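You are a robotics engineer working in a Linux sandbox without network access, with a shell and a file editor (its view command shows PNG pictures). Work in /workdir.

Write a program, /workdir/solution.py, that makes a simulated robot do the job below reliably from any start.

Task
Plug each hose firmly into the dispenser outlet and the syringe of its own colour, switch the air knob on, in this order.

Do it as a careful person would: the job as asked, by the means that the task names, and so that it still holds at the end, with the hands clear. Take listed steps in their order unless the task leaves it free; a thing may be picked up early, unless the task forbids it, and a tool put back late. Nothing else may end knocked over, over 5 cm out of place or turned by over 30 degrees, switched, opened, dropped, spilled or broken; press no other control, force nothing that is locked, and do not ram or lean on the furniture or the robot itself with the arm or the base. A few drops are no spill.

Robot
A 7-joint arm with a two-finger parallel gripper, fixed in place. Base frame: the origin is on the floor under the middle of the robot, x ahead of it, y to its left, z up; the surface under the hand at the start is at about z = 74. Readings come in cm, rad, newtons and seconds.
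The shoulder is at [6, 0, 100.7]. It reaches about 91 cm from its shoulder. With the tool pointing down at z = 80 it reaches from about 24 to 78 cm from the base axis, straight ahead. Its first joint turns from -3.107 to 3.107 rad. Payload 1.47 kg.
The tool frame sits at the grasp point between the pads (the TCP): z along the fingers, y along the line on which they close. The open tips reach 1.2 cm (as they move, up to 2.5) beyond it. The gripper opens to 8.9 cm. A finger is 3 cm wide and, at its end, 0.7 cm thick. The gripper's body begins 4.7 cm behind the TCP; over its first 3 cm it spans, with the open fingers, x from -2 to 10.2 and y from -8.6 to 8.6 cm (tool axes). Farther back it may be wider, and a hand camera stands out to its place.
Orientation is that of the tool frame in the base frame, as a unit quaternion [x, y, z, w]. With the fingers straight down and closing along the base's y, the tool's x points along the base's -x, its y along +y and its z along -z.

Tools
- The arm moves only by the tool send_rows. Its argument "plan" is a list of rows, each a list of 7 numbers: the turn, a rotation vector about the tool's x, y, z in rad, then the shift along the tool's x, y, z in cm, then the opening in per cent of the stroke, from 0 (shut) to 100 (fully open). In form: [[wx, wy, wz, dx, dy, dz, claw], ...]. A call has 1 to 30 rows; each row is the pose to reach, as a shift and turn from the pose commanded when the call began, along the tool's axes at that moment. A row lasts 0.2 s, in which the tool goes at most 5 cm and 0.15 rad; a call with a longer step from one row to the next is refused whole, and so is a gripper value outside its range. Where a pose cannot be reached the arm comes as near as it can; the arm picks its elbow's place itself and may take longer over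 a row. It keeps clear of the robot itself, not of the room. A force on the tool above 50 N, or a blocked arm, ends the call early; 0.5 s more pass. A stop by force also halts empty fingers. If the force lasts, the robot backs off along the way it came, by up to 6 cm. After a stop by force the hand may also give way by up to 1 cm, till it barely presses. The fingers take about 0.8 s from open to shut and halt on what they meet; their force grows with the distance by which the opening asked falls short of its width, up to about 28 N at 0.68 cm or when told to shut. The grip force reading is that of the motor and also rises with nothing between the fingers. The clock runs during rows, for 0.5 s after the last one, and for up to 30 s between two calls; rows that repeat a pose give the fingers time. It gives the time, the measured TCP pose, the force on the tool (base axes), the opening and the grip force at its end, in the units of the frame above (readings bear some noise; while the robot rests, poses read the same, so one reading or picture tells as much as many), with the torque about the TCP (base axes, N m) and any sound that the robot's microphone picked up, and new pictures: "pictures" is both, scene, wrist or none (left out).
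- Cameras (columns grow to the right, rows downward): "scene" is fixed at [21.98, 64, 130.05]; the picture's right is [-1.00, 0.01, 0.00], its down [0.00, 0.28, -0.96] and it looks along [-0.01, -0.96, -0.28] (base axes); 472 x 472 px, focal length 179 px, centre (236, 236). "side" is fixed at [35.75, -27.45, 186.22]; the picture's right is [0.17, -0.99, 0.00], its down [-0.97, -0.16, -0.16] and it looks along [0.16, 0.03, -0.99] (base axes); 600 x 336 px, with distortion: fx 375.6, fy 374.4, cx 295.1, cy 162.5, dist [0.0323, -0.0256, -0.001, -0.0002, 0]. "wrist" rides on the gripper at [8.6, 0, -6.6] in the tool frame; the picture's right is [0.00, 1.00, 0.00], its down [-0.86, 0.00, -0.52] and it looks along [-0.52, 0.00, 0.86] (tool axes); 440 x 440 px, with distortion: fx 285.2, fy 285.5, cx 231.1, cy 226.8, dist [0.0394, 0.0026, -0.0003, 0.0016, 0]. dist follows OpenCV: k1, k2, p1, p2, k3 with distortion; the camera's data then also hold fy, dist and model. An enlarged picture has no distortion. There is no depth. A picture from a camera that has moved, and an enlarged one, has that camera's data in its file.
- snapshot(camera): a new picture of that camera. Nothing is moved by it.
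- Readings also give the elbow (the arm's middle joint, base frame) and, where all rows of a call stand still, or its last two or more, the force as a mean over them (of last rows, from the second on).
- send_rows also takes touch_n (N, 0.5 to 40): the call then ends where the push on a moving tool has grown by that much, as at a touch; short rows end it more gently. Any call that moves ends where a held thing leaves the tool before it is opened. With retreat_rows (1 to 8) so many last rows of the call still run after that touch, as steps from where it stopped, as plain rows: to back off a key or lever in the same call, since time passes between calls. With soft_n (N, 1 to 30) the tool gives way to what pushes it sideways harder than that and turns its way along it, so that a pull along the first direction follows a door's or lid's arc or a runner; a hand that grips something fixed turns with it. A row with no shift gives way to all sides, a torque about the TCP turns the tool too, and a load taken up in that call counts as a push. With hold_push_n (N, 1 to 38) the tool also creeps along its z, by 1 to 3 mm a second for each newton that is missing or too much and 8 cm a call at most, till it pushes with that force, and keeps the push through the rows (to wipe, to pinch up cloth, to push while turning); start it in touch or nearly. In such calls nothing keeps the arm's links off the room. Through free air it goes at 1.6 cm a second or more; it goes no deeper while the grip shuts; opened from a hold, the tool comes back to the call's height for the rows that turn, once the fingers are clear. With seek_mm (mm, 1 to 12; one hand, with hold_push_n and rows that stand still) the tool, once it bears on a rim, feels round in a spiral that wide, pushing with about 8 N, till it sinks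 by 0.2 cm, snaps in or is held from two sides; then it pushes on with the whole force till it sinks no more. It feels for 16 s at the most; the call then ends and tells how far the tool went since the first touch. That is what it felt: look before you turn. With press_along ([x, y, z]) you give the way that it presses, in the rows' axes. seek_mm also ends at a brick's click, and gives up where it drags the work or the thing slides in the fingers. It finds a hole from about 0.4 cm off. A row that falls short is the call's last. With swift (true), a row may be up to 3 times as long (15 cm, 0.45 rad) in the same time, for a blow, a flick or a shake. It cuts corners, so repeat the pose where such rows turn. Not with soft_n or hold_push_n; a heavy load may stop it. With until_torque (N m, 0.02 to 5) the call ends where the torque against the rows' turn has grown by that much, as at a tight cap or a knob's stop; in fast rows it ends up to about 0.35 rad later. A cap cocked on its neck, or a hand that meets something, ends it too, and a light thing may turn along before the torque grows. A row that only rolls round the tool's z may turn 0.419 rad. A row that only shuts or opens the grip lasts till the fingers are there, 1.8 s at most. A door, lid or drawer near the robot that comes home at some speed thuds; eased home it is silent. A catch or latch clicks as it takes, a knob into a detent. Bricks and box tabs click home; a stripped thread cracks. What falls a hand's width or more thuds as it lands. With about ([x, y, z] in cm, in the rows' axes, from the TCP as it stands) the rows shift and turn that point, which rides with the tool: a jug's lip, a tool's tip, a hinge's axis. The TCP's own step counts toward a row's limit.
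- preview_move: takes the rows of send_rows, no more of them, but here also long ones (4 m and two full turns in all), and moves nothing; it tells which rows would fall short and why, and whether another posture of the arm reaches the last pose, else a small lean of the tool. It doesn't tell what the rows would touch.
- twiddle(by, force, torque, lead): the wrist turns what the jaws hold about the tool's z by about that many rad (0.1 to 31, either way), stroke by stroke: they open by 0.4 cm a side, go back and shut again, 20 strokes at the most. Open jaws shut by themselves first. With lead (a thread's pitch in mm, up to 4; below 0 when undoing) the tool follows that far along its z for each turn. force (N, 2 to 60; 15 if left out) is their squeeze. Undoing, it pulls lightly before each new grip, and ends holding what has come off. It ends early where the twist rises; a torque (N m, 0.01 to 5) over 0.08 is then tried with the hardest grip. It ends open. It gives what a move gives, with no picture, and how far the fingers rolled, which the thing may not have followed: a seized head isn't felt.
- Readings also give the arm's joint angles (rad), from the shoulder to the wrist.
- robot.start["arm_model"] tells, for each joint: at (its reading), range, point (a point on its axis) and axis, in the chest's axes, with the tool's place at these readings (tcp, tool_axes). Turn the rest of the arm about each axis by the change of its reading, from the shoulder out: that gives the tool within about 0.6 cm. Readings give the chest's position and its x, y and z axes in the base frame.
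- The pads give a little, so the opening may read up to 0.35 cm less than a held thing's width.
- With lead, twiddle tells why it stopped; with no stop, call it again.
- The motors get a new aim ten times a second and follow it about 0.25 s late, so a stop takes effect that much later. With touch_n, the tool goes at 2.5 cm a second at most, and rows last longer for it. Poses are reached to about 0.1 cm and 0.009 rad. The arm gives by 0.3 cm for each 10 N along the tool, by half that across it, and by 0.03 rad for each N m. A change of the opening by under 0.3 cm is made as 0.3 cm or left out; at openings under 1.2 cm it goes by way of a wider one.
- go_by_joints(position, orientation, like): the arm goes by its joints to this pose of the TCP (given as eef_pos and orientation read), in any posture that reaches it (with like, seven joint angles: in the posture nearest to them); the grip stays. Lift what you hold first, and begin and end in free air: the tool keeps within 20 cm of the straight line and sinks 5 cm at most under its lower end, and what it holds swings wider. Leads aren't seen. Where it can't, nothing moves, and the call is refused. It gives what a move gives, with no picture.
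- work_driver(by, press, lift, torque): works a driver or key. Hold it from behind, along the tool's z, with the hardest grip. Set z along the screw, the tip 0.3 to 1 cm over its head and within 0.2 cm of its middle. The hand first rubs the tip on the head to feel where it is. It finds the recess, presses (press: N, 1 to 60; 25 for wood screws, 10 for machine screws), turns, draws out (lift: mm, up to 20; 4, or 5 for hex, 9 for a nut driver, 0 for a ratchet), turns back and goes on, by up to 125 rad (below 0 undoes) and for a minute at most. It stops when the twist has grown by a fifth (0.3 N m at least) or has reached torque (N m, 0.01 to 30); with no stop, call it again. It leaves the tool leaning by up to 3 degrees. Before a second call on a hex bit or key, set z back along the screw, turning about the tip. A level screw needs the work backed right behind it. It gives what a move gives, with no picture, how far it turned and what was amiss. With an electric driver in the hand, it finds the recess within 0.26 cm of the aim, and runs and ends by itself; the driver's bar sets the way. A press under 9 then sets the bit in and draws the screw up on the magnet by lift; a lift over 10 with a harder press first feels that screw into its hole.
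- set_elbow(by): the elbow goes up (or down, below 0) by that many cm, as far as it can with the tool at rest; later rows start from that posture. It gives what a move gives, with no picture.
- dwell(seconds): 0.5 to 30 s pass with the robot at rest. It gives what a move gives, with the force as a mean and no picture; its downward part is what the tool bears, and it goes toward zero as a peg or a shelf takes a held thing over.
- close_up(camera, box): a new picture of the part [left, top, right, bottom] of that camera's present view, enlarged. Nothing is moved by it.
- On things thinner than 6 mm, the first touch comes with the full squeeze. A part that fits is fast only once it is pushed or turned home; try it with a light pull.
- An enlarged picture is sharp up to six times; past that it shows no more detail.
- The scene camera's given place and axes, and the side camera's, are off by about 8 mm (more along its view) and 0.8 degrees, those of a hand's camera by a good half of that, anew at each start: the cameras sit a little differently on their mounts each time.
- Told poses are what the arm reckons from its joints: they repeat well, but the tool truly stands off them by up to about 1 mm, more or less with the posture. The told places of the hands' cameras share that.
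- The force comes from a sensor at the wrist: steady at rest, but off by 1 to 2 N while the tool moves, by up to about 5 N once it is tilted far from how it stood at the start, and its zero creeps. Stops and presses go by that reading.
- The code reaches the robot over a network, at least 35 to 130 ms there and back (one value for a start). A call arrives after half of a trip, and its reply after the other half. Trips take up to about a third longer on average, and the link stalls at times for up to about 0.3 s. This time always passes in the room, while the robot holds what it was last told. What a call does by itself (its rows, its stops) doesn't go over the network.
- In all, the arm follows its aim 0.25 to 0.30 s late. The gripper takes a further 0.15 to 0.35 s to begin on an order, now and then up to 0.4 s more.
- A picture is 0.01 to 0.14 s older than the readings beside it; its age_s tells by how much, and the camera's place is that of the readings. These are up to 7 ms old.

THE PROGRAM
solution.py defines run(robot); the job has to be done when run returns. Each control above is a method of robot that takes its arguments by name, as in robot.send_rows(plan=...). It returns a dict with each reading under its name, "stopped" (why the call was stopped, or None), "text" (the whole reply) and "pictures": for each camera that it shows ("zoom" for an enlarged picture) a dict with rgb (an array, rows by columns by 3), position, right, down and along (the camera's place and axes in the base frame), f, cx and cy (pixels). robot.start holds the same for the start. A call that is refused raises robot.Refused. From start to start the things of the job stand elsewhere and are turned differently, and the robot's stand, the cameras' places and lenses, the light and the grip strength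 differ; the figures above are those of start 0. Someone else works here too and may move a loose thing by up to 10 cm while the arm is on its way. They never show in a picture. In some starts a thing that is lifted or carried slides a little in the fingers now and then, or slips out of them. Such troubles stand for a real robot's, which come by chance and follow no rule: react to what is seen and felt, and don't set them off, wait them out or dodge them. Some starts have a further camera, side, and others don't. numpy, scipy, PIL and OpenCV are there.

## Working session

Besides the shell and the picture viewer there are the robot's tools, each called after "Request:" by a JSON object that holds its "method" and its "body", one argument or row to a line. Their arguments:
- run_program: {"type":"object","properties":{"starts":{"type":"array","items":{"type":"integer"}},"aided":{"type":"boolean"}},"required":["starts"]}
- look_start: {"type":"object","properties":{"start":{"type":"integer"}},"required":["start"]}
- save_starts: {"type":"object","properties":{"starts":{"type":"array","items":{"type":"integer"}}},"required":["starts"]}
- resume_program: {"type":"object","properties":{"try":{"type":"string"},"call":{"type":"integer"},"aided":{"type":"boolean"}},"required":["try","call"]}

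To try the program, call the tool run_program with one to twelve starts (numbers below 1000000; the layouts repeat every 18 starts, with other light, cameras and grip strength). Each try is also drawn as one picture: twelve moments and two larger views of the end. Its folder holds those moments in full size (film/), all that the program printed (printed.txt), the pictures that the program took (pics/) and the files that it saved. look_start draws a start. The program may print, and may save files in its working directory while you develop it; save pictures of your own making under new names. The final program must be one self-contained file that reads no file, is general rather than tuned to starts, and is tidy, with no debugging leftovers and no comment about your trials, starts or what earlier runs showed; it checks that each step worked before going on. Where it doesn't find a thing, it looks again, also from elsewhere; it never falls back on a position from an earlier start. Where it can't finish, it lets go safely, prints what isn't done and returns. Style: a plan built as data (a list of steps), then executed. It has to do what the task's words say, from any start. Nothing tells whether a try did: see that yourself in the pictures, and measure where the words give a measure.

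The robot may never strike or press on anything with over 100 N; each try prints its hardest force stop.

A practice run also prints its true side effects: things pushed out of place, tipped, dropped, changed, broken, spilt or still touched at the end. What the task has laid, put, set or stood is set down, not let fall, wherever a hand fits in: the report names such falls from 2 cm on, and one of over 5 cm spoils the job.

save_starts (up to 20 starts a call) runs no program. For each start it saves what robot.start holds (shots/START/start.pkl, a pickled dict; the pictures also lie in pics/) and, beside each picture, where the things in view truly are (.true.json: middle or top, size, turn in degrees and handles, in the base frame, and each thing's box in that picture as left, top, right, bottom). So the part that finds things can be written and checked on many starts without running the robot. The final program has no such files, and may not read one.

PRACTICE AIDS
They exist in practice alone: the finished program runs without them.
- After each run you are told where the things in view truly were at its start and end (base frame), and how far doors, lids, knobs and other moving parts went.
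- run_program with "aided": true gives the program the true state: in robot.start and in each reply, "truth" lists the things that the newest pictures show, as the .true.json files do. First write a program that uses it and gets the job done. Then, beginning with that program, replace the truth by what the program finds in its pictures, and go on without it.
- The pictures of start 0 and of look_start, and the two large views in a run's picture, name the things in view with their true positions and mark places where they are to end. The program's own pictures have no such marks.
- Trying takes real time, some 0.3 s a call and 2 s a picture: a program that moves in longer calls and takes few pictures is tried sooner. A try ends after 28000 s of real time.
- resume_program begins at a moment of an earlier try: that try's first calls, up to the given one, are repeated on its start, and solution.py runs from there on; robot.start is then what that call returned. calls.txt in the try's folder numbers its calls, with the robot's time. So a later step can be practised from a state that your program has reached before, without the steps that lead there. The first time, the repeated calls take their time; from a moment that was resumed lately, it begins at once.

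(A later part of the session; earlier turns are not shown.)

```bash
cd /workdir && cat src/a_base.py && cat src/b_vision.py
```

```text
"""Plug three hoses between an enamel dispenser and its syringes, then switch the air on.

Lengths are in cm, angles in rad and forces in N. Everything is found with the wrist camera.
"""
import itertools
from dataclasses import dataclass, replace
from functools import cached_property, lru_cache

import cv2
import numpy as np
from scipy import ndimage
from scipy.optimize import least_squares
from scipy.spatial.transform import Rotation
import pickle, time  # DEV
np.set_printoptions(precision=2, suppress=True, linewidth=200)  # DEV
def note(*a):  # DEV
    with open('log.txt', 'a') as f: print(*a, file=f)  # DEV

DEG = np.pi / 180
UP = np.array([0.0, 0.0, 1.0])
TABLE = 74.0
COLOURS = ('red', 'yellow', 'green')

# A plug is a hexagonal body with a pin in front and a ferrule behind. Its x points to the pin.
BODY = 2.7
CORNER = 0.866
FLAT = 0.75
PIN = 0.9
TIP = BODY / 2 + PIN
HOSE = 0.45


class Failed(Exception):
    """A step cannot be finished."""


class Mishap(Failed):
    """A move went wrong in a way that another attempt may put right."""


# ---------------------------------------------------------------------------- geometry

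def unit(vector):
    return np.asarray(vector, float) / np.linalg.norm(vector)


def wrap(angle):
    return (angle + np.pi) % (2 * np.pi) - np.pi


def spin(vector):
    return Rotation.from_rotvec(vector).as_matrix()


def spin_of(matrix):
    return Rotation.from_matrix(matrix).as_rotvec()


def towards(heading):
    return np.array([np.cos(heading), np.sin(heading), 0.0])


def heading_of(vector):
    return np.arctan2(vector[1], vector[0])


def attitude(heading, pitch):
    """Hand axes with the camera on the side of heading and the fingers swung that way by pitch."""
    ahead = towards(heading)
    x = np.cos(pitch) * ahead + np.sin(pitch) * UP
    z = np.sin(pitch) * ahead - np.cos(pitch) * UP
    return np.column_stack([x, np.cross(z, x), z])


def aligning(source, target):
    """The least rotation that takes one unit vector to another."""
    axis = np.cross(source, target)
    return spin(axis / (np.linalg.norm(axis) + 1e-12) * np.arccos(np.clip(source @ target, -1, 1)))


@dataclass(frozen=True, eq=False)
class Pose:
    p: np.ndarray
    R: np.ndarray

    def __call__(self, points):
        return np.asarray(points, float) @ self.R.T + self.p

    def __mul__(self, other):
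        return Pose(self(other.p), self.R @ other.R)

    def __sub__(self, shift):
        return Pose(self.p - shift, self.R)

    def __add__(self, shift):
        return Pose(self.p + shift, self.R)

    def local(self, points):
        return (np.asarray(points, float) - self.p) @ self.R

    def inverse(self):
        return Pose(-self.p @ self.R, self.R.T)

    def varied(self, change):
        """Shifted and turned along its own axes."""
        return self * Pose(change[:3], spin(change[3:]))


def prism(back, front, radius):
    angles = np.arange(6) * np.pi / 3
    return np.array([[x, radius * np.cos(a), radius * np.sin(a)] for x in (back, front) for a in angles])


def corners(low, high):
    return np.array(list(itertools.product(*zip(low, high))), float)


def box_surface(low, high, spacing=1.0):
    axes = [np.linspace(a, b, int(np.ceil((b - a) / spacing)) + 1) for a, b in zip(low, high)]
    grid = np.array(list(itertools.product(*axes)))
    return grid[(np.isclose(grid, low) | np.isclose(grid, high)).any(1)]


PLUG_BODY = prism(-BODY / 2, BODY / 2, CORNER)
PLUG_PIN = prism(BODY / 2, TIP, 0.33)
PLUG_TAIL = prism(-BODY / 2 - 2.0, -BODY / 2, 0.58)


# ---------------------------------------------------------------------------- the arm

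STROKE = 8.9
PAD = 1.5


def reach_of_fingers(width):
    """How far the finger tips stand beyond the TCP at this opening."""
    return np.sqrt(5.5 ** 2 - (width / 2 - 0.89) ** 2) - 3.0


@lru_cache(maxsize=None)
def hand_points(width):
    """Points on the outside of the hand, in the tool frame."""
    tip, inner = reach_of_fingers(width), width / 2
    finger = [((-1.5, inner, tip - 1.6), (1.5, inner + 0.75, tip)),
              ((-1.6, inner, tip - 3.8), (1.6, inner + 1.6, tip - 1.6)),
              ((-1.8, inner, tip - 4.8), (1.8, inner + 2.8, tip - 3.8)),
              ((-2.0, inner, -6.0), (2.0, inner + 4.1, tip - 4.8))]
    body = [((-2.2, -5.3, -7.7), (2.2, 5.3, -4.7)), ((-3.8, -5.3, -15), (3.8, 5.3, -7.7)),
            ((6.5, -2.3, -10), (11.6, 2.3, -5.3)), ((3.8, -1.2, -16), (10, 1.2, -10)),
            ((-6.6, -3, -14), (-3.8, 3, -9)), ((-4.2, -4.2, -29), (4.2, 4.2, -15))]
    one = np.vstack([box_surface(*box) for box in finger])
    return np.vstack([one, one * [1, -1, 1]] + [box_surface(*box, 1.6) for box in body])


class Chain:
    """Kinematics and springiness of the arm."""

    JOINT_GIVE = np.array([1.2, 1.1, 1.1, 1.1, 1.1, 1.9, 1.9]) * 1e-3
    TOOL_GIVE = np.array([1.6, 1.6, 2.8]) * 1e-4
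    TOOL_TWIST = 0.026
    CENTRING = np.array([0, 0, 0.2, 0, 0.06, 0, 0.01])

    def __init__(self, start):
        model = start['arm_model']
        chest = Pose(np.array(start['chest position']), np.array(start['chest axes']).T)
        self.rest = np.array(model['at'])
        self.limits = np.array(model['range']) + [0.04, -0.04]
        self.points = chest(model['point'])
        self.axes = np.array([unit(axis) for axis in model['axis']]) @ chest.R.T
        self.tool = Pose(chest(model['tcp']), spin(spin_of(chest.R @ np.array(model['tool_axes']).T)))
        self.shoulder = self.points[0]

    def forward(self, joints):
        """The tool's pose, and the point and axis of each joint."""
        link, points, axes = Pose(np.zeros(3), np.eye(3)), [], []
        for turn, point, axis in zip(spin(self.axes * (joints - self.rest)[:, None]), self.points, self.axes):
            points.append(link(point))
            axes.append(link.R @ axis)
            link = link * Pose(point - turn @ point, turn)
        return link * self.tool, np.array(points), np.array(axes)

    def jacobian(self, joints, length):
        tool, points, axes = self.forward(joints)
        return tool, np.vstack([np.cross(axes, tool.p - points).T / length, axes.T])

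    def solve(self, pose, seed, centring=5):
        """Joint angles near seed that reach pose, or None."""
        joints = np.array(seed, float)
        for step in range(centring + 25):
            tool, jacobian = self.jacobian(joints, 30)
            error = np.r_[(pose.p - tool.p) / 30, spin_of(pose.R @ tool.R.T)]
            if step >= centring and np.linalg.norm(error) < 2e-3:
                return joints
            inverse = jacobian.T @ np.linalg.inv(jacobian @ jacobian.T + 1e-3 * np.eye(6))
            change = inverse @ error
            if step < centring:
                change -= (np.eye(7) - inverse @ jacobian) @ (self.CENTRING * joints)
            joints = np.clip(joints + change * min(1, 0.3 / (np.abs(change).max() + 1e-9)), *self.limits.T)
        return None

    def bearing(self, point):
        return heading_of(point - self.shoulder)

    def heading(self, pose):
        """Where the camera's side of the hand points, unwrapped the way the wrist has to turn."""
        bearing = self.bearing(pose.p)
        return bearing + wrap(heading_of(pose.R[:, 1]) + np.pi / 2 - bearing)

    def posture(self, pose):
        """The elbow-up joint angles that reach pose, or None."""
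        bearing = self.bearing(pose.p)
        roll = np.clip(bearing - self.heading(pose), -2.9, 2.9)
        return self.solve(pose, [bearing, 0, 0, 1.7, 0, 1.4, roll], centring=30)

    def line(self, start, end, pace, turn):
        """Poses on the straight way from start to end, at most pace and turn apart."""
        first, last = self.heading(start), self.heading(end)
        upright = spin(-first * UP) @ start.R
        tilt = spin_of(spin(-last * UP) @ end.R @ upright.T)
        steps = max(np.linalg.norm(end.p - start.p) / pace, np.linalg.norm(np.abs(tilt) + abs(last - first) * UP) / turn)
        shares = np.linspace(0, 1, int(steps) + 2)[1:]
        return [Pose(start.p + s * (end.p - start.p), spin((first + s * (last - first)) * UP) @ spin(s * tilt) @ upright)
                for s in shares]

    def compliance(self, joints):
        """Shift (m) and turn of the tool for each N and N m on it, in base axes."""
        tool, jacobian = self.jacobian(joints, 100)
        give = (jacobian * self.JOINT_GIVE) @ jacobian.T
        give[:3, :3] += tool.R @ np.diag(self.TOOL_GIVE) @ tool.R.T
        give[3:, 3:] += self.TOOL_TWIST * np.eye(3)
        return give


class Arm:
    """Moves the robot and keeps its latest readings."""

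    def __init__(self, robot):
        self.robot = robot
        self.chain = Chain(robot.start)
        self.opening = 100.0
        self.sounds = ''
        self.read(robot.start)

    def read(self, reply):
        self.pose = Pose(np.array(reply['eef_pos']), Rotation.from_quat(reply['orientation']).as_matrix())
        self.joints = np.array(reply['joint angles'])
        self.width = reply['gripper_width']
        self.force = np.array(reply.get('mean force', reply['wrist_force']))
        self.stopped = reply.get('stopped')
        self.sounds += ' '.join(line for line in reply['text'].splitlines() if line.startswith('heard'))
        self.clock = reply['clock']; self.reply = reply  # DEV
        if self.stopped or 'heard' in reply['text']: note('   !', self.clock, self.stopped, [l for l in reply['text'].splitlines() if l.startswith('heard')])  # DEV

    def send(self, poses, **options):
        rows = [[*spin_of(self.pose.R.T @ pose.R), *self.pose.local(pose.p), self.opening] for pose in poses]
        try:
            self.read(self.robot.send_rows(plan=np.array(rows).tolist(), pictures='none', **options))
        except self.robot.Refused as refusal:
            raise Mishap(f'a move was refused: {refusal}') from refusal

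    def slide(self, *route, pace=3.0, turn=0.11, **options):
        """Go along straight lines through the poses of route; a stop on the way ends the move."""
        poses = [self.pose]
        for pose in route:
            poses += self.chain.line(poses[-1], pose, pace, turn)
        poses = poses[1:] + poses[-1:]
        for first in range(0, len(poses), 30):
            self.send(poses[first:first + 30], **options)
            if self.stopped:
                return

    def move(self, *route, **options):
        """Like slide, but the hand has to arrive."""
        self.slide(*route, **options)
        if self.stopped:
            raise Mishap(f'the move was stopped: {self.stopped}')
        if np.linalg.norm(self.pose.p - route[-1].p) > 1.2:
            raise Mishap('the arm fell short')

    def swing(self, pose, joints):
        try:
            self.read(self.robot.go_by_joints(position=pose.p.tolist(), like=joints.tolist(),
                                              orientation=Rotation.from_matrix(pose.R).as_quat().tolist()))
        except self.robot.Refused as refusal:
            note('   refused', refusal)  # DEV
            self.move(pose)
        if self.stopped:
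            raise Mishap(f'the move was stopped: {self.stopped}')

    def nudge(self, shift=(0, 0, 0), turn=(0, 0, 0)):
        """Change the commanded pose a little, then stand still to feel the force."""
        steps = int(max(np.linalg.norm(shift) / 0.6, np.linalg.norm(turn) / 0.05)) + 1
        poses = [Pose(self.pose.p + np.multiply(shift, s), spin(np.multiply(turn, s)) @ self.pose.R)
                 for s in np.linspace(0, 1, steps + 1)[1:]]
        self.send(poses + poses[-1:] * 2)
        if self.stopped:
            raise Mishap(f'the push was stopped: {self.stopped}')

    def open_to(self, width):
        opening = 100 * width / STROKE
        if opening != self.opening:
            self.opening = opening
            self.send([self.pose])


# ---------------------------------------------------------------------------- seeing

STRENGTH = {'red': 0.25, 'yellow': 0.28, 'green': 0.15, 'blue': 0.2}


def camera_pose(picture):
    axes = np.column_stack([picture['right'], picture['down'], picture['along']])
    return Pose(np.array(picture['position'], float), spin(spin_of(axes)))


class View:
    """One picture without distortion, and the camera that took it."""

    def __init__(self, picture, mount, gain):
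        self.image = cv2.GaussianBlur(np.asarray(picture['rgb'], np.float32), (0, 0), 0.7) * np.float32(gain)
        self.focal = picture['f']
        self.centre = np.array([picture['cx'], picture['cy']]) - 0.5
        self.told = camera_pose(picture)
        self.camera = self.told.varied(mount)
        self.hidden = np.zeros(self.image.shape[:2], bool)

    def project(self, points):
        local = self.camera.local(points)
        return self.focal * local[..., :2] / np.maximum(local[..., 2:], 0.5) + self.centre

    def rays(self, pixels):
        flat = (np.asarray(pixels, float) - self.centre) / self.focal
        rays = np.concatenate([flat, np.ones_like(flat[..., :1])], -1) @ self.camera.R.T
        return rays / np.linalg.norm(rays, axis=-1, keepdims=True)

    def on_level(self, pixels, height):
        rays = self.rays(pixels)
        return self.camera.p + rays * (height - self.camera.p[2]) / np.minimum(rays[..., 2:], -1e-3)

    def scale(self, point):
        """Pixels per cm at point."""
        return self.focal / max(self.camera.local(point)[2], 0.5)

    def sample(self, image, points, outside=0):
        pixels = self.project(points).reshape(-1, 2)
        return ndimage.map_coordinates(np.float32(image), pixels.T[::-1], order=1, cval=outside)

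    def outline(self, points):
        """The mask of the convex hull of points."""
        mask = np.zeros(self.hidden.shape, np.uint8)
        cv2.fillConvexPoly(mask, cv2.convexHull(np.int32(np.round(self.project(points)))), 1)
        return mask > 0

    @cached_property
    def chroma(self):
        red, green, blue = np.moveaxis(self.image, 2, 0)
        off_yellow = 2 * np.maximum(0, 0.6 * red - green) + 3 * np.maximum(0, green - red)
        return {'red': red - np.maximum(green, blue) - np.abs(green - blue),
                'yellow': np.minimum(red, green) - blue - off_yellow,
                'green': green - np.maximum(red, blue),
                'blue': blue - red}

    @cached_property
    def strength(self):
        return {colour: chroma / (self.image.max(2) + 12) for colour, chroma in self.chroma.items()}

    def mask(self, colour):
        return (self.strength[colour] > STRENGTH[colour]) & ~self.hidden

    @cached_property
    def clutter(self):
        return np.any([self.mask(colour) for colour in COLOURS], axis=0)


class Eye:
    """The wrist camera."""

    def __init__(self, arm):
        picture = arm.robot.start['pictures']['wrist']
        self.arm = arm
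        self.seat = arm.pose.inverse() * camera_pose(picture)
        self.lens = View(picture, np.zeros(6), np.ones(3))
        self.mount = np.zeros(6)
        self.gain = np.ones(3)

    def aimed(self, target, distance, axes, above=0.0):
        """The hand's pose that shows target at that distance, and that angle above the middle."""
        sight = self.seat([0, -distance * np.sin(above), distance * np.cos(above)])
        return Pose(target - axes @ sight, axes)

    def look(self, points=None, margin=3.0):
        """A picture of points with that margin round them, or of the whole view."""
        size = min(self.lens.hidden.shape)
        middle, half = np.full(2, size / 2), size // 2 - 1
        if points is not None:
            self.lens.camera = (self.arm.pose * self.seat).varied(self.mount)
            pixels = self.lens.project(points).reshape(-1, 2)
            spread = np.ptp(pixels, axis=0).max() / 2 + margin * self.lens.scale(np.reshape(points, (-1, 3)).mean(0))
            half = int(np.clip(spread, size / 12, half))
            middle = np.clip((pixels.min(0) + pixels.max(0)) / 2, half, size - half)
        left, top = int(middle[0] - half), int(middle[1] - half)
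        reply = self.arm.robot.close_up(camera='wrist', box=[left, top, left + 2 * half, top + 2 * half])
        self.truth = reply.get('truth')  # DEV
        return View(reply['pictures']['zoom'], self.mount, self.gain)

    def balance(self, view):
        """Set the colour gains so that the table in view comes out grey."""
        table = np.median(view.image[:len(view.image) * 6 // 10].reshape(-1, 3), axis=0)
        self.gain = self.gain * table.mean() / table
        view.image *= np.float32(table.mean() / table)


def disc(radius):
    radius = max(1, int(round(radius)))
    return cv2.getStructuringElement(cv2.MORPH_ELLIPSE, (2 * radius + 1, 2 * radius + 1))


def blobs(mask, least):
    """The pixels (column, row) of each patch of mask that has that many."""
    labels, _ = ndimage.label(mask)
    groups = ndimage.value_indices(labels, ignore_value=0).values()
    return [np.column_stack([columns, rows]) for rows, columns in groups if len(rows) >= least]


def find_holes(view, colour):
    """Middles of the uncoloured spots that lie within that colour, the largest first."""
    chroma, found = view.chroma[colour], []
    vivid = view.mask(colour) & (chroma > 0.55 * ndimage.grey_closing(chroma, size=int(view.focal / 25) | 1))
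    for pixels in blobs(ndimage.binary_fill_holes(vivid) & ~vivid, 3):
        (left, top), (right, bottom) = np.maximum(pixels.min(0) - 6, 0), pixels.max(0) + 7
        patch = chroma[top:bottom, left:right]
        core = np.zeros(patch.shape, bool)
        core[pixels[:, 1] - top, pixels[:, 0] - left] = True
        near = ndimage.binary_dilation(core, iterations=2)
        around = ndimage.binary_dilation(near, iterations=2) & ~near
        weight = np.clip(1.6 - 2 * patch / max(np.median(patch[around]), 1), 0, 1) * near
        if vivid[top:bottom, left:right][around].mean() > 0.85 and weight.sum() > 2:
            row, column = ndimage.center_of_mass(weight)
            found.append((weight.sum(), np.array([column + left, row + top])))
    return [middle for _, middle in sorted(found, key=lambda hole: -hole[0])]


def find_knobs(view):
    """Outlines of dark round things that stand on something blue, the largest first."""
    scale = view.focal / max(view.camera.p[2] - TABLE - 10, 10)
    brightness, found = view.image.max(2), []
    for top in blobs(view.mask('blue'), 25 * scale ** 2):
        face = np.zeros(brightness.shape, np.uint8)
        cv2.fillConvexPoly(face, cv2.convexHull(np.int32(top)), 1)
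        dark = face * (brightness < 0.62 * np.median(brightness[top[:, 1], top[:, 0]])) * ~view.mask('blue')
        dark = cv2.morphologyEx(cv2.morphologyEx(dark, cv2.MORPH_CLOSE, disc(0.25 * scale)), cv2.MORPH_OPEN, disc(0.4 * scale))
        for pixels in blobs(dark, 2.5 * scale ** 2):
            middle, sides, _ = cv2.minAreaRect(np.float32(pixels))
            if max(sides) < min(1.5 * min(sides), 5 * scale):
                found.append((np.array(middle), max(sides) / 2))
    return sorted(found, key=lambda knob: -knob[1])


def crossing(sightings):
    """The point nearest to the rays of (view, pixel) pairs, and by how much they miss it."""
    origins = np.array([view.camera.p for view, _ in sightings])
    across = np.array([np.eye(3) - np.outer(*[view.rays(pixel)] * 2) for view, pixel in sightings])
    point = np.linalg.lstsq(across.sum(0), np.einsum('nij,nj->i', across, origins), rcond=None)[0]
    return point, np.linalg.norm(np.einsum('nij,nj->ni', across, point - origins), axis=1).max()


def triangulate(sightings):
    """All points above the table on which two sightings from different places agree, best first."""
    found = []
    for pair in itertools.combinations(sightings, 2):
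        if np.linalg.norm(pair[0][0].camera.p - pair[1][0].camera.p) > 7:
            point, miss = crossing(pair)
            if miss < 0.9 and TABLE + 2 < point[2] < TABLE + 25:
                found.append((miss, point))
    return [point for _, point in sorted(found, key=lambda pair: pair[0])]


def row_of_three(candidates):
    """One point of each colour such that the three stand in a level row, or None."""
    for points in itertools.product(*[candidates[colour][:8] for colour in COLOURS]):
        points = np.array(points)
        extents = np.linalg.svd(points - points.mean(0), compute_uv=False)
        gaps = np.linalg.norm(points - np.roll(points, 1, axis=0), axis=1)
        if np.ptp(points[:, 2]) < 2.0 and extents[1] < 1.3 and gaps.min() > 3 and gaps.max() < 25:
            return dict(zip(COLOURS, points))
    return None


def adjust(sightings, points):
    """Fit the camera's mount and the points to (view, index, pixel) sightings; also give the misses."""
    def misses(values):
        for view in {sighting[0] for sighting in sightings}:
            view.camera = view.told.varied(values[:6])
        places = values[6:].reshape(-1, 3)
        return np.array([(view.project(places[i]) - pixel) / view.scale(places[i]) for view, i, pixel in sightings])

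    def residuals(values):
        return np.r_[misses(values).ravel() / 0.02, values[:3] / 0.4, values[3:6] / 0.008]

    values = least_squares(residuals, np.r_[np.zeros(6), np.ravel(points)], loss='soft_l1', f_scale=2).x
    return values[:6], values[6:].reshape(-1, 3), np.linalg.norm(misses(values), axis=1)


def depth_inside(view, points, pixels):
    """How many pixels each pixel lies within the picture of the hull of points."""
    shown = view.project(points)
    hull = shown[cv2.convexHull(np.float32(shown), returnPoints=False)[:, 0]]
    edges = np.roll(hull, -1, axis=0) - hull
    normals = np.column_stack([-edges[:, 1], edges[:, 0]]) / (np.linalg.norm(edges, axis=1, keepdims=True) + 1e-9)
    return (pixels @ normals.T - (hull * normals).sum(1)).min(1)


def fit_plug(view, colour, guess, spread, unknown=None):
    """Fit a plug's body to the colour in view. Gives its pose and how well the two overlap (0 to 1).

    spread is the doubt in guess along and about its axes; unknown marks pixels that tell nothing.
    """
    scale = view.scale(guess.p)
    coloured = np.clip(view.strength[colour] / STRENGTH[colour] - 0.5, 0, 1)
    known = ~view.hidden if unknown is None else ~view.hidden & ~unknown
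    stride = max(1, int(scale / 40))
    grid = np.argwhere(known[::stride, ::stride])[:, ::-1] * stride
    grid = grid[np.linalg.norm(grid - view.project(guess.p), axis=1) < 3.5 * scale]
    change, blur = np.zeros(6), 2.0
    for band, slack in ((1.0, 0.12), (0.5, 0.05), (0.25, 0.02), (0.12, 0.015)):
        pose = guess.varied(change)
        telling = (depth_inside(view, pose(PLUG_PIN), grid) < 0) & (depth_inside(view, pose(PLUG_TAIL), grid) < 0)
        pixels = grid[telling & (np.abs(depth_inside(view, pose(PLUG_BODY), grid)) < max(band * scale, 3))]
        if len(pixels) < 20:
            return pose, 0.0
        seen = coloured[pixels[:, 1], pixels[:, 0]]
        weight = 2 * np.sqrt(blur / scale) * stride / (scale * max(slack, 0.4 / scale))

        def residuals(values):
            depth = depth_inside(view, guess.varied(values)(PLUG_BODY), pixels) / blur
            return np.r_[weight * (np.clip(0.5 + depth, 0, 1) - seen) * np.sqrt(1 + np.abs(depth)), values / spread]

        change = least_squares(residuals, change, x_scale=np.minimum(spread, 0.1), max_nfev=15, ftol=1e-4).x
    pose = guess.varied(change)
    depth = depth_inside(view, pose(PLUG_BODY), grid[telling])
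    seen = coloured[grid[telling, 1], grid[telling, 0]] > 0.5
    return pose, (seen & (depth > 0)).sum() / max(1, ((depth > 0) | seen & (depth > -0.4 * scale)).sum())


def lying(centre, heading):
    """The pose of a plug on the table."""
    return Pose(np.r_[centre[:2], TABLE + FLAT], spin(heading * UP))


def find_plugs(view, colour):
    """Poses of the plugs of that colour that lie on the table in view."""
    mask, found = view.mask(colour), []
    scale = view.scale(view.on_level(np.array(mask.shape) / 2, TABLE + FLAT))
    for pixels in blobs(cv2.morphologyEx(np.uint8(mask), cv2.MORPH_OPEN, disc(0.42 * scale)), 1.2 * scale ** 2):
        points = view.on_level(pixels, TABLE + FLAT)
        length = np.linalg.svd(points - points.mean(0), full_matrices=False)[2][0]
        guess = lying(points.mean(0), heading_of(length))
        behind = np.array([[-x, y, -0.2] for x in np.arange(2.4, 3.3, 0.1) for y in np.arange(-0.5, 0.6, 0.1)])
        if view.sample(mask, guess(behind * [-1, 1, 1])).mean() > view.sample(mask, guess(behind)).mean():
            guess = lying(guess.p, heading_of(-length))
        pose, overlap = fit_plug(view, colour, guess, np.array([1, 1, 0.06, 0.1, 0.04, 0.5]))
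        hose = view.sample(mask, pose(behind)).mean(), view.sample(mask, pose(behind * [-1, 1, 1])).mean()
        note('    blob', colour, pose.p, round(heading_of(pose.R[:, 0]) / DEG), 'overlap', round(overlap, 2), np.array(hose))  # DEV
        if overlap > 0.7 and abs(pose.p[2] - TABLE - FLAT) < 1.5:
            found.append(pose if hose[0] >= hose[1] else pose.varied(np.r_[np.zeros(5), np.pi]))
    return found


def find_hose(view, colour):
    """(point, heading) along the lone stretches of that colour's hose on the table."""
    points = view.on_level(np.argwhere(view.mask(colour))[:, ::-1], TABLE + HOSE / 2)
    found = []
    for index in np.unique(np.round(points[:, :2] / 1.2), axis=0, return_index=True)[1]:
        near = points[np.linalg.norm(points - points[index], axis=1) < 1.3]
        if len(near) >= 12:
            _, extents, axes = np.linalg.svd(near - near.mean(0), full_matrices=False)
            extents = extents / np.sqrt(len(near))
            if extents[0] > 0.55 and extents[1] < 0.21:
                found.append((near.mean(0), heading_of(axes[0])))
    return found
```

```bash
cd /workdir && cat src/c_bench.py
```

```text
# ---------------------------------------------------------------------------- the bench

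@dataclass(frozen=True)
class Style:
    """How the hand stands for one kind of socket. Headings count from the way into the outlets."""
    heading: float          # of the hand at the socket
    pick_pitch: float       # of the hand as it takes the plug
    pitch: float            # of the hand at the socket
    lead: float             # how far the fingers' front corner is ahead of the plug's middle
    shoulder_pitch: float   # of the hand as it pushes a plug from behind
    rest_heading: float     # the handiest way for the plug to lie


STYLES = {'outlet': Style(0.0, 12 * DEG, 12 * DEG, 0.9, 35 * DEG, 80 * DEG),
          'syringe': Style(-170 * DEG, 52 * DEG, -38 * DEG, 1.3, -40 * DEG, -90 * DEG)}


@dataclass(eq=False)
class Socket:
    kind: str
    colour: str
    hole: np.ndarray
    plugged: bool = False


class Bench:
    """The dispenser, the syringes and what else the arm must keep clear of.

    Its frame stands under the knob: x leads into the outlets, y to the left, z is the height.
    """

    DISPENSER = [((-4.6, -11.6, 0), (5.5, 7.6, TABLE + 8.6)), ((-1.6, -13.8, 0), (1.6, 9.8, TABLE + 0.7)),
                 ((-1.6, -1.6, 0), (1.6, 1.6, TABLE + 11.3))]
    SILL_AND_WALL = [((-200, -200, 98.5), (-21, -45.5, 104)), ((-200, -200, 0), (200, -65, 300))]

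    def __init__(self, knob, syringes, shoulder):
        self.knob, self.shoulder = knob, shoulder
        self.sockets = [Socket('syringe', colour, hole) for colour, hole in syringes.items()]
        self.settle()

    def settle(self):
        """Work out the frame and the obstacles from where the holes now are."""
        rows = [np.array([socket.hole for socket in self.of(kind)]) for kind in STYLES if self.of(kind)]
        along = np.linalg.svd(np.vstack([row - row.mean(0) for row in rows])[:, :2])[2][0]
        inward = np.array([-along[1], along[0], 0])
        self.heading = heading_of(inward * np.sign(inward @ (self.knob - self.shoulder)))
        self.frame = Pose(self.knob * [1, 1, 0], spin(self.heading * UP))
        caps = self.frame.local([socket.hole for socket in self.of('syringe')])
        low, high = caps.min(0) * [1, 1, 0], caps.max(0) * [1, 1, 0]
        self.rack = [(low + [-3.6, -2.8, 0], high + [3.2, 3.5, TABLE + 0.45]),
                     (low + [-1.0, -5.0, 0], high + [1.6, 5.6, TABLE + 0.7]),
                     (low + [1.5, -2.8, 0], high + [2.7, 3.5, TABLE + 9.6])]
        self.columns = [(cap * [1, 1, 0] - [1.4, 1.7, 0], cap + [1.4, 1.7, 0]) for cap in caps]
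        self.front = min(low[0], self.DISPENSER[0][0][0])

    def of(self, kind):
        return [socket for socket in self.sockets if socket.kind == kind]

    def partner(self, socket):
        return next(other for other in self.sockets if other.colour == socket.colour and other is not socket)

    def way_in(self, socket):
        return -UP if socket.kind == 'syringe' else self.frame.R[:, 0]

    def attitude(self, heading, pitch):
        return attitude(self.heading + heading, pitch)

    def seated(self, socket):
        """The pose of a plug that is home in socket."""
        way = self.way_in(socket)
        return Pose(socket.hole - BODY / 2 * way, np.column_stack([way, self.frame.R[:, 1], np.cross(way, self.frame.R[:, 1])]))

    def plug_boxes(self):
        ends = [self.frame.local([socket.hole, socket.hole - 4.5 * self.way_in(socket)])
                for socket in self.sockets if socket.plugged]
        return [(end.min(0) - CORNER, end.max(0) + CORNER) for end in ends]

    def boxes(self):
        return self.DISPENSER + self.rack + self.columns + self.plug_boxes()

    def gap(self, points, boxes):
        """The least distance from points to boxes, below zero inside one."""
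        boxes = np.array(boxes, float)
        local = self.frame.local(points)[:, None]
        beyond = np.maximum(boxes[:, 0] - local, local - boxes[:, 1])
        return (np.linalg.norm(np.maximum(beyond, 0), axis=2) + np.minimum(beyond.max(2), 0)).min()

    def hide(self, view):
        """Blank out the coloured parts of the dispenser and the syringes in view, with their plugs."""
        shapes = [self.frame(corners(np.add(low, [-0.5, -0.5, TABLE + 2.2]), np.add(high, 0.5))) for low, high in self.columns]
        shapes += [self.frame(corners(low - 0.3, high + 0.3)) for low, high in self.plug_boxes()]
        shapes += [socket.hole + corners((-0.2, -2.1, -2.1), (0.2, 2.1, 2.1)) @ self.frame.R.T for socket in self.of('outlet')]
        for shape in shapes:
            view.hidden |= view.outline(shape)
        return view


@dataclass(frozen=True)
class Grip:
    """A grip on something that lies on the table. The fingers' lowest edge comes down at spot."""
    spot: np.ndarray
    heading: float
    pitch: float
    thickness: float
    opening: float

    def pose(self):
        axes = attitude(self.heading, self.pitch)
        lowest = axes @ [-PAD * np.sign(self.pitch), 0, reach_of_fingers(self.thickness)]
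        return Pose(np.r_[self.spot[:2], TABLE + 0.1] - lowest, axes)

    def footprint(self, margin=0.0):
        """Points on the table that the fingers come down on or sweep over as they shut."""
        tip, outer = reach_of_fingers(self.opening), self.opening / 2 + 0.85 + margin
        edge = self.pose()([[x, 0, z] for x in np.linspace(-PAD, PAD, 13) for z in np.linspace(tip - 2, tip, 9)])
        along = (edge[edge[:, 2] < TABLE + 0.8] - self.spot) @ towards(self.heading)
        across = np.arange(self.thickness / 2 + 0.3, outer, 0.12)
        points = [[x, y, 0] for x in np.arange(along.min() - margin, along.max() + margin, 0.15) for y in (*across, *-across)]
        return Pose(np.r_[self.spot[:2], TABLE + HOSE / 2], spin(self.heading * UP))(points)

    def unobstructed(self, view, margin=0.0):
        return view.sample(view.clutter, self.footprint(margin), outside=1).mean() < 0.012


def plug_grip(plug, style):
    """The grip with which a plug goes into a socket of that style."""
    heading = heading_of(plug.R[:, 0])
    spot = plug.p + (style.lead - 2 * PAD * np.cos(style.pick_pitch)) * towards(heading)
    return Grip(spot, heading, style.pick_pitch, 2 * CORNER, 2.7)


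def spare_grips(plug, hose):
    """Grips on a plug or on its hose that serve to shift it, the handiest first."""
    heading, grips = heading_of(plug.R[:, 0]), []
    for flip, pitch in itertools.product((0, np.pi), np.array([0, -15, 25, 40, 52]) * DEG):
        for ahead in (0.0, 0.7, -0.7):
            spot = plug.p + ahead * towards(heading) - (pitch > 0) * 0.2 * towards(heading + flip)
            grips.append((abs(pitch) + abs(ahead) + flip / 4, Grip(spot, heading + flip, pitch, 2 * CORNER, 2.7)))
        for point, along in hose:
            distance = np.linalg.norm(point - plug.p)
            if distance > 3.0 and abs(pitch) < 45 * DEG:
                grips.append((2 + distance + 4 * abs(pitch), Grip(point, along + flip, pitch, HOSE, 1.8)))
    return [grip for _, grip in sorted(grips, key=lambda pair: pair[0])]


class Pilot:
    """Takes the hand about the bench without touching anything."""

    HIGH = TABLE + 25

    def __init__(self, arm, bench):
        self.arm, self.bench, self.chain = arm, bench, arm.chain

    def clearance(self, pose, width, joints=None, held=None):
        """The room round the hand, the plug that it holds and, given the joints, the forearm."""
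        hand = pose(hand_points(round(width, 1)))
        points = hand if held is None else np.vstack([hand, (pose * held)(np.vstack([PLUG_BODY, PLUG_PIN]))])
        bulk = hand[hand_points(round(width, 1))[:, 2] < -4.5]
        room = min(self.bench.gap(points, self.bench.boxes()), self.bench.gap(hand, self.bench.SILL_AND_WALL) - 1.5,
                   bulk[:, 2].min() - TABLE - 1.4)
        if joints is not None:
            elbow, wrist = self.chain.forward(joints)[1][[3, 5]]
            links = np.vstack([np.linspace(elbow, wrist, 8), np.linspace(wrist, pose([0, 0, -25]), 3)])
            room = min(room, self.bench.gap(links, self.bench.SILL_AND_WALL) - 7)
        return room

    def passable(self, route, width, margin, held=None):
        """Whether the arm can follow the straight lines through route, with that much room or as much as at its ends."""
        joints = self.chain.posture(route[0])
        ends = [(pose.p, self.clearance(pose, width, held=held)) for pose in (route[0], route[-1])]
        for start, end in zip(route, route[1:]):
            for pose in self.chain.line(start, end, 2.0, 0.15):
                joints = None if joints is None else self.chain.solve(pose, joints, centring=2)
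                needed = min(margin, *[room - 0.15 + 0.1 * np.linalg.norm(pose.p - point) for point, room in ends])
                if joints is None or self.clearance(pose, width, joints, held) < needed:
                    return False
        return True

    def admits(self, pose, width, margin):
        if self.clearance(pose, width) < margin or abs(self.chain.heading(pose) - self.chain.bearing(pose.p)) > 172 * DEG:
            return False
        joints = self.chain.posture(pose)
        return joints is not None and self.clearance(pose, width, joints) >= margin

    def hub(self):
        return Pose(self.bench.frame([-19, -10, self.HIGH + 5]), self.bench.attitude(0, 10 * DEG))

    def exits(self, pose, width):
        """Poses in the open, straight above pose or towards the hub, from which the arm may swing."""
        raised = pose + max(0.0, self.HIGH - pose.p[2]) * UP
        inward = (self.hub().p - raised.p) * [1, 1, 0]
        for share, sink in ((0, 0), (0.3, 0), (0.6, 0), (0.3, 6), (1, 0), (0.6, 9), (1, 9)):
            candidate = raised + share * inward - sink * UP * (pose.p[2] < self.HIGH - sink)
            if self.admits(candidate, width, 2.0) and self.passable([pose, candidate], width, 1.5):
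                yield candidate

    def swings_clear(self, start, end, width):
        path = [(self.chain.forward(joints)[0], joints) for joints in np.linspace(start, end, 14)]
        floor = min(path[0][0].p[2], path[-1][0].p[2], self.HIGH) - 4
        return all(pose.p[2] > floor and self.clearance(pose, width, joints) > 1.5 for pose, joints in path)

    def go(self, goal):
        """Take the empty hand to goal, over the top of everything."""
        arm, width = self.arm, self.arm.width
        entry = next(self.exits(goal, width), None)
        if entry is None:
            raise Mishap('there is no free way to that place')
        leave = next(self.exits(arm.pose, width), arm.pose + 6 * UP)
        if np.linalg.norm(leave.p - arm.pose.p) > 1.5:
            arm.move(leave, pace=4.0)
        posture = self.chain.posture(entry)
        if not self.swings_clear(arm.joints, posture, width):
            note('   via hub')  # DEV
            arm.swing(self.hub(), self.chain.posture(self.hub()))
        arm.swing(entry, posture)
        if np.linalg.norm(goal.p - entry.p) > 0.1:
            arm.move(goal, pace=4.0)
```

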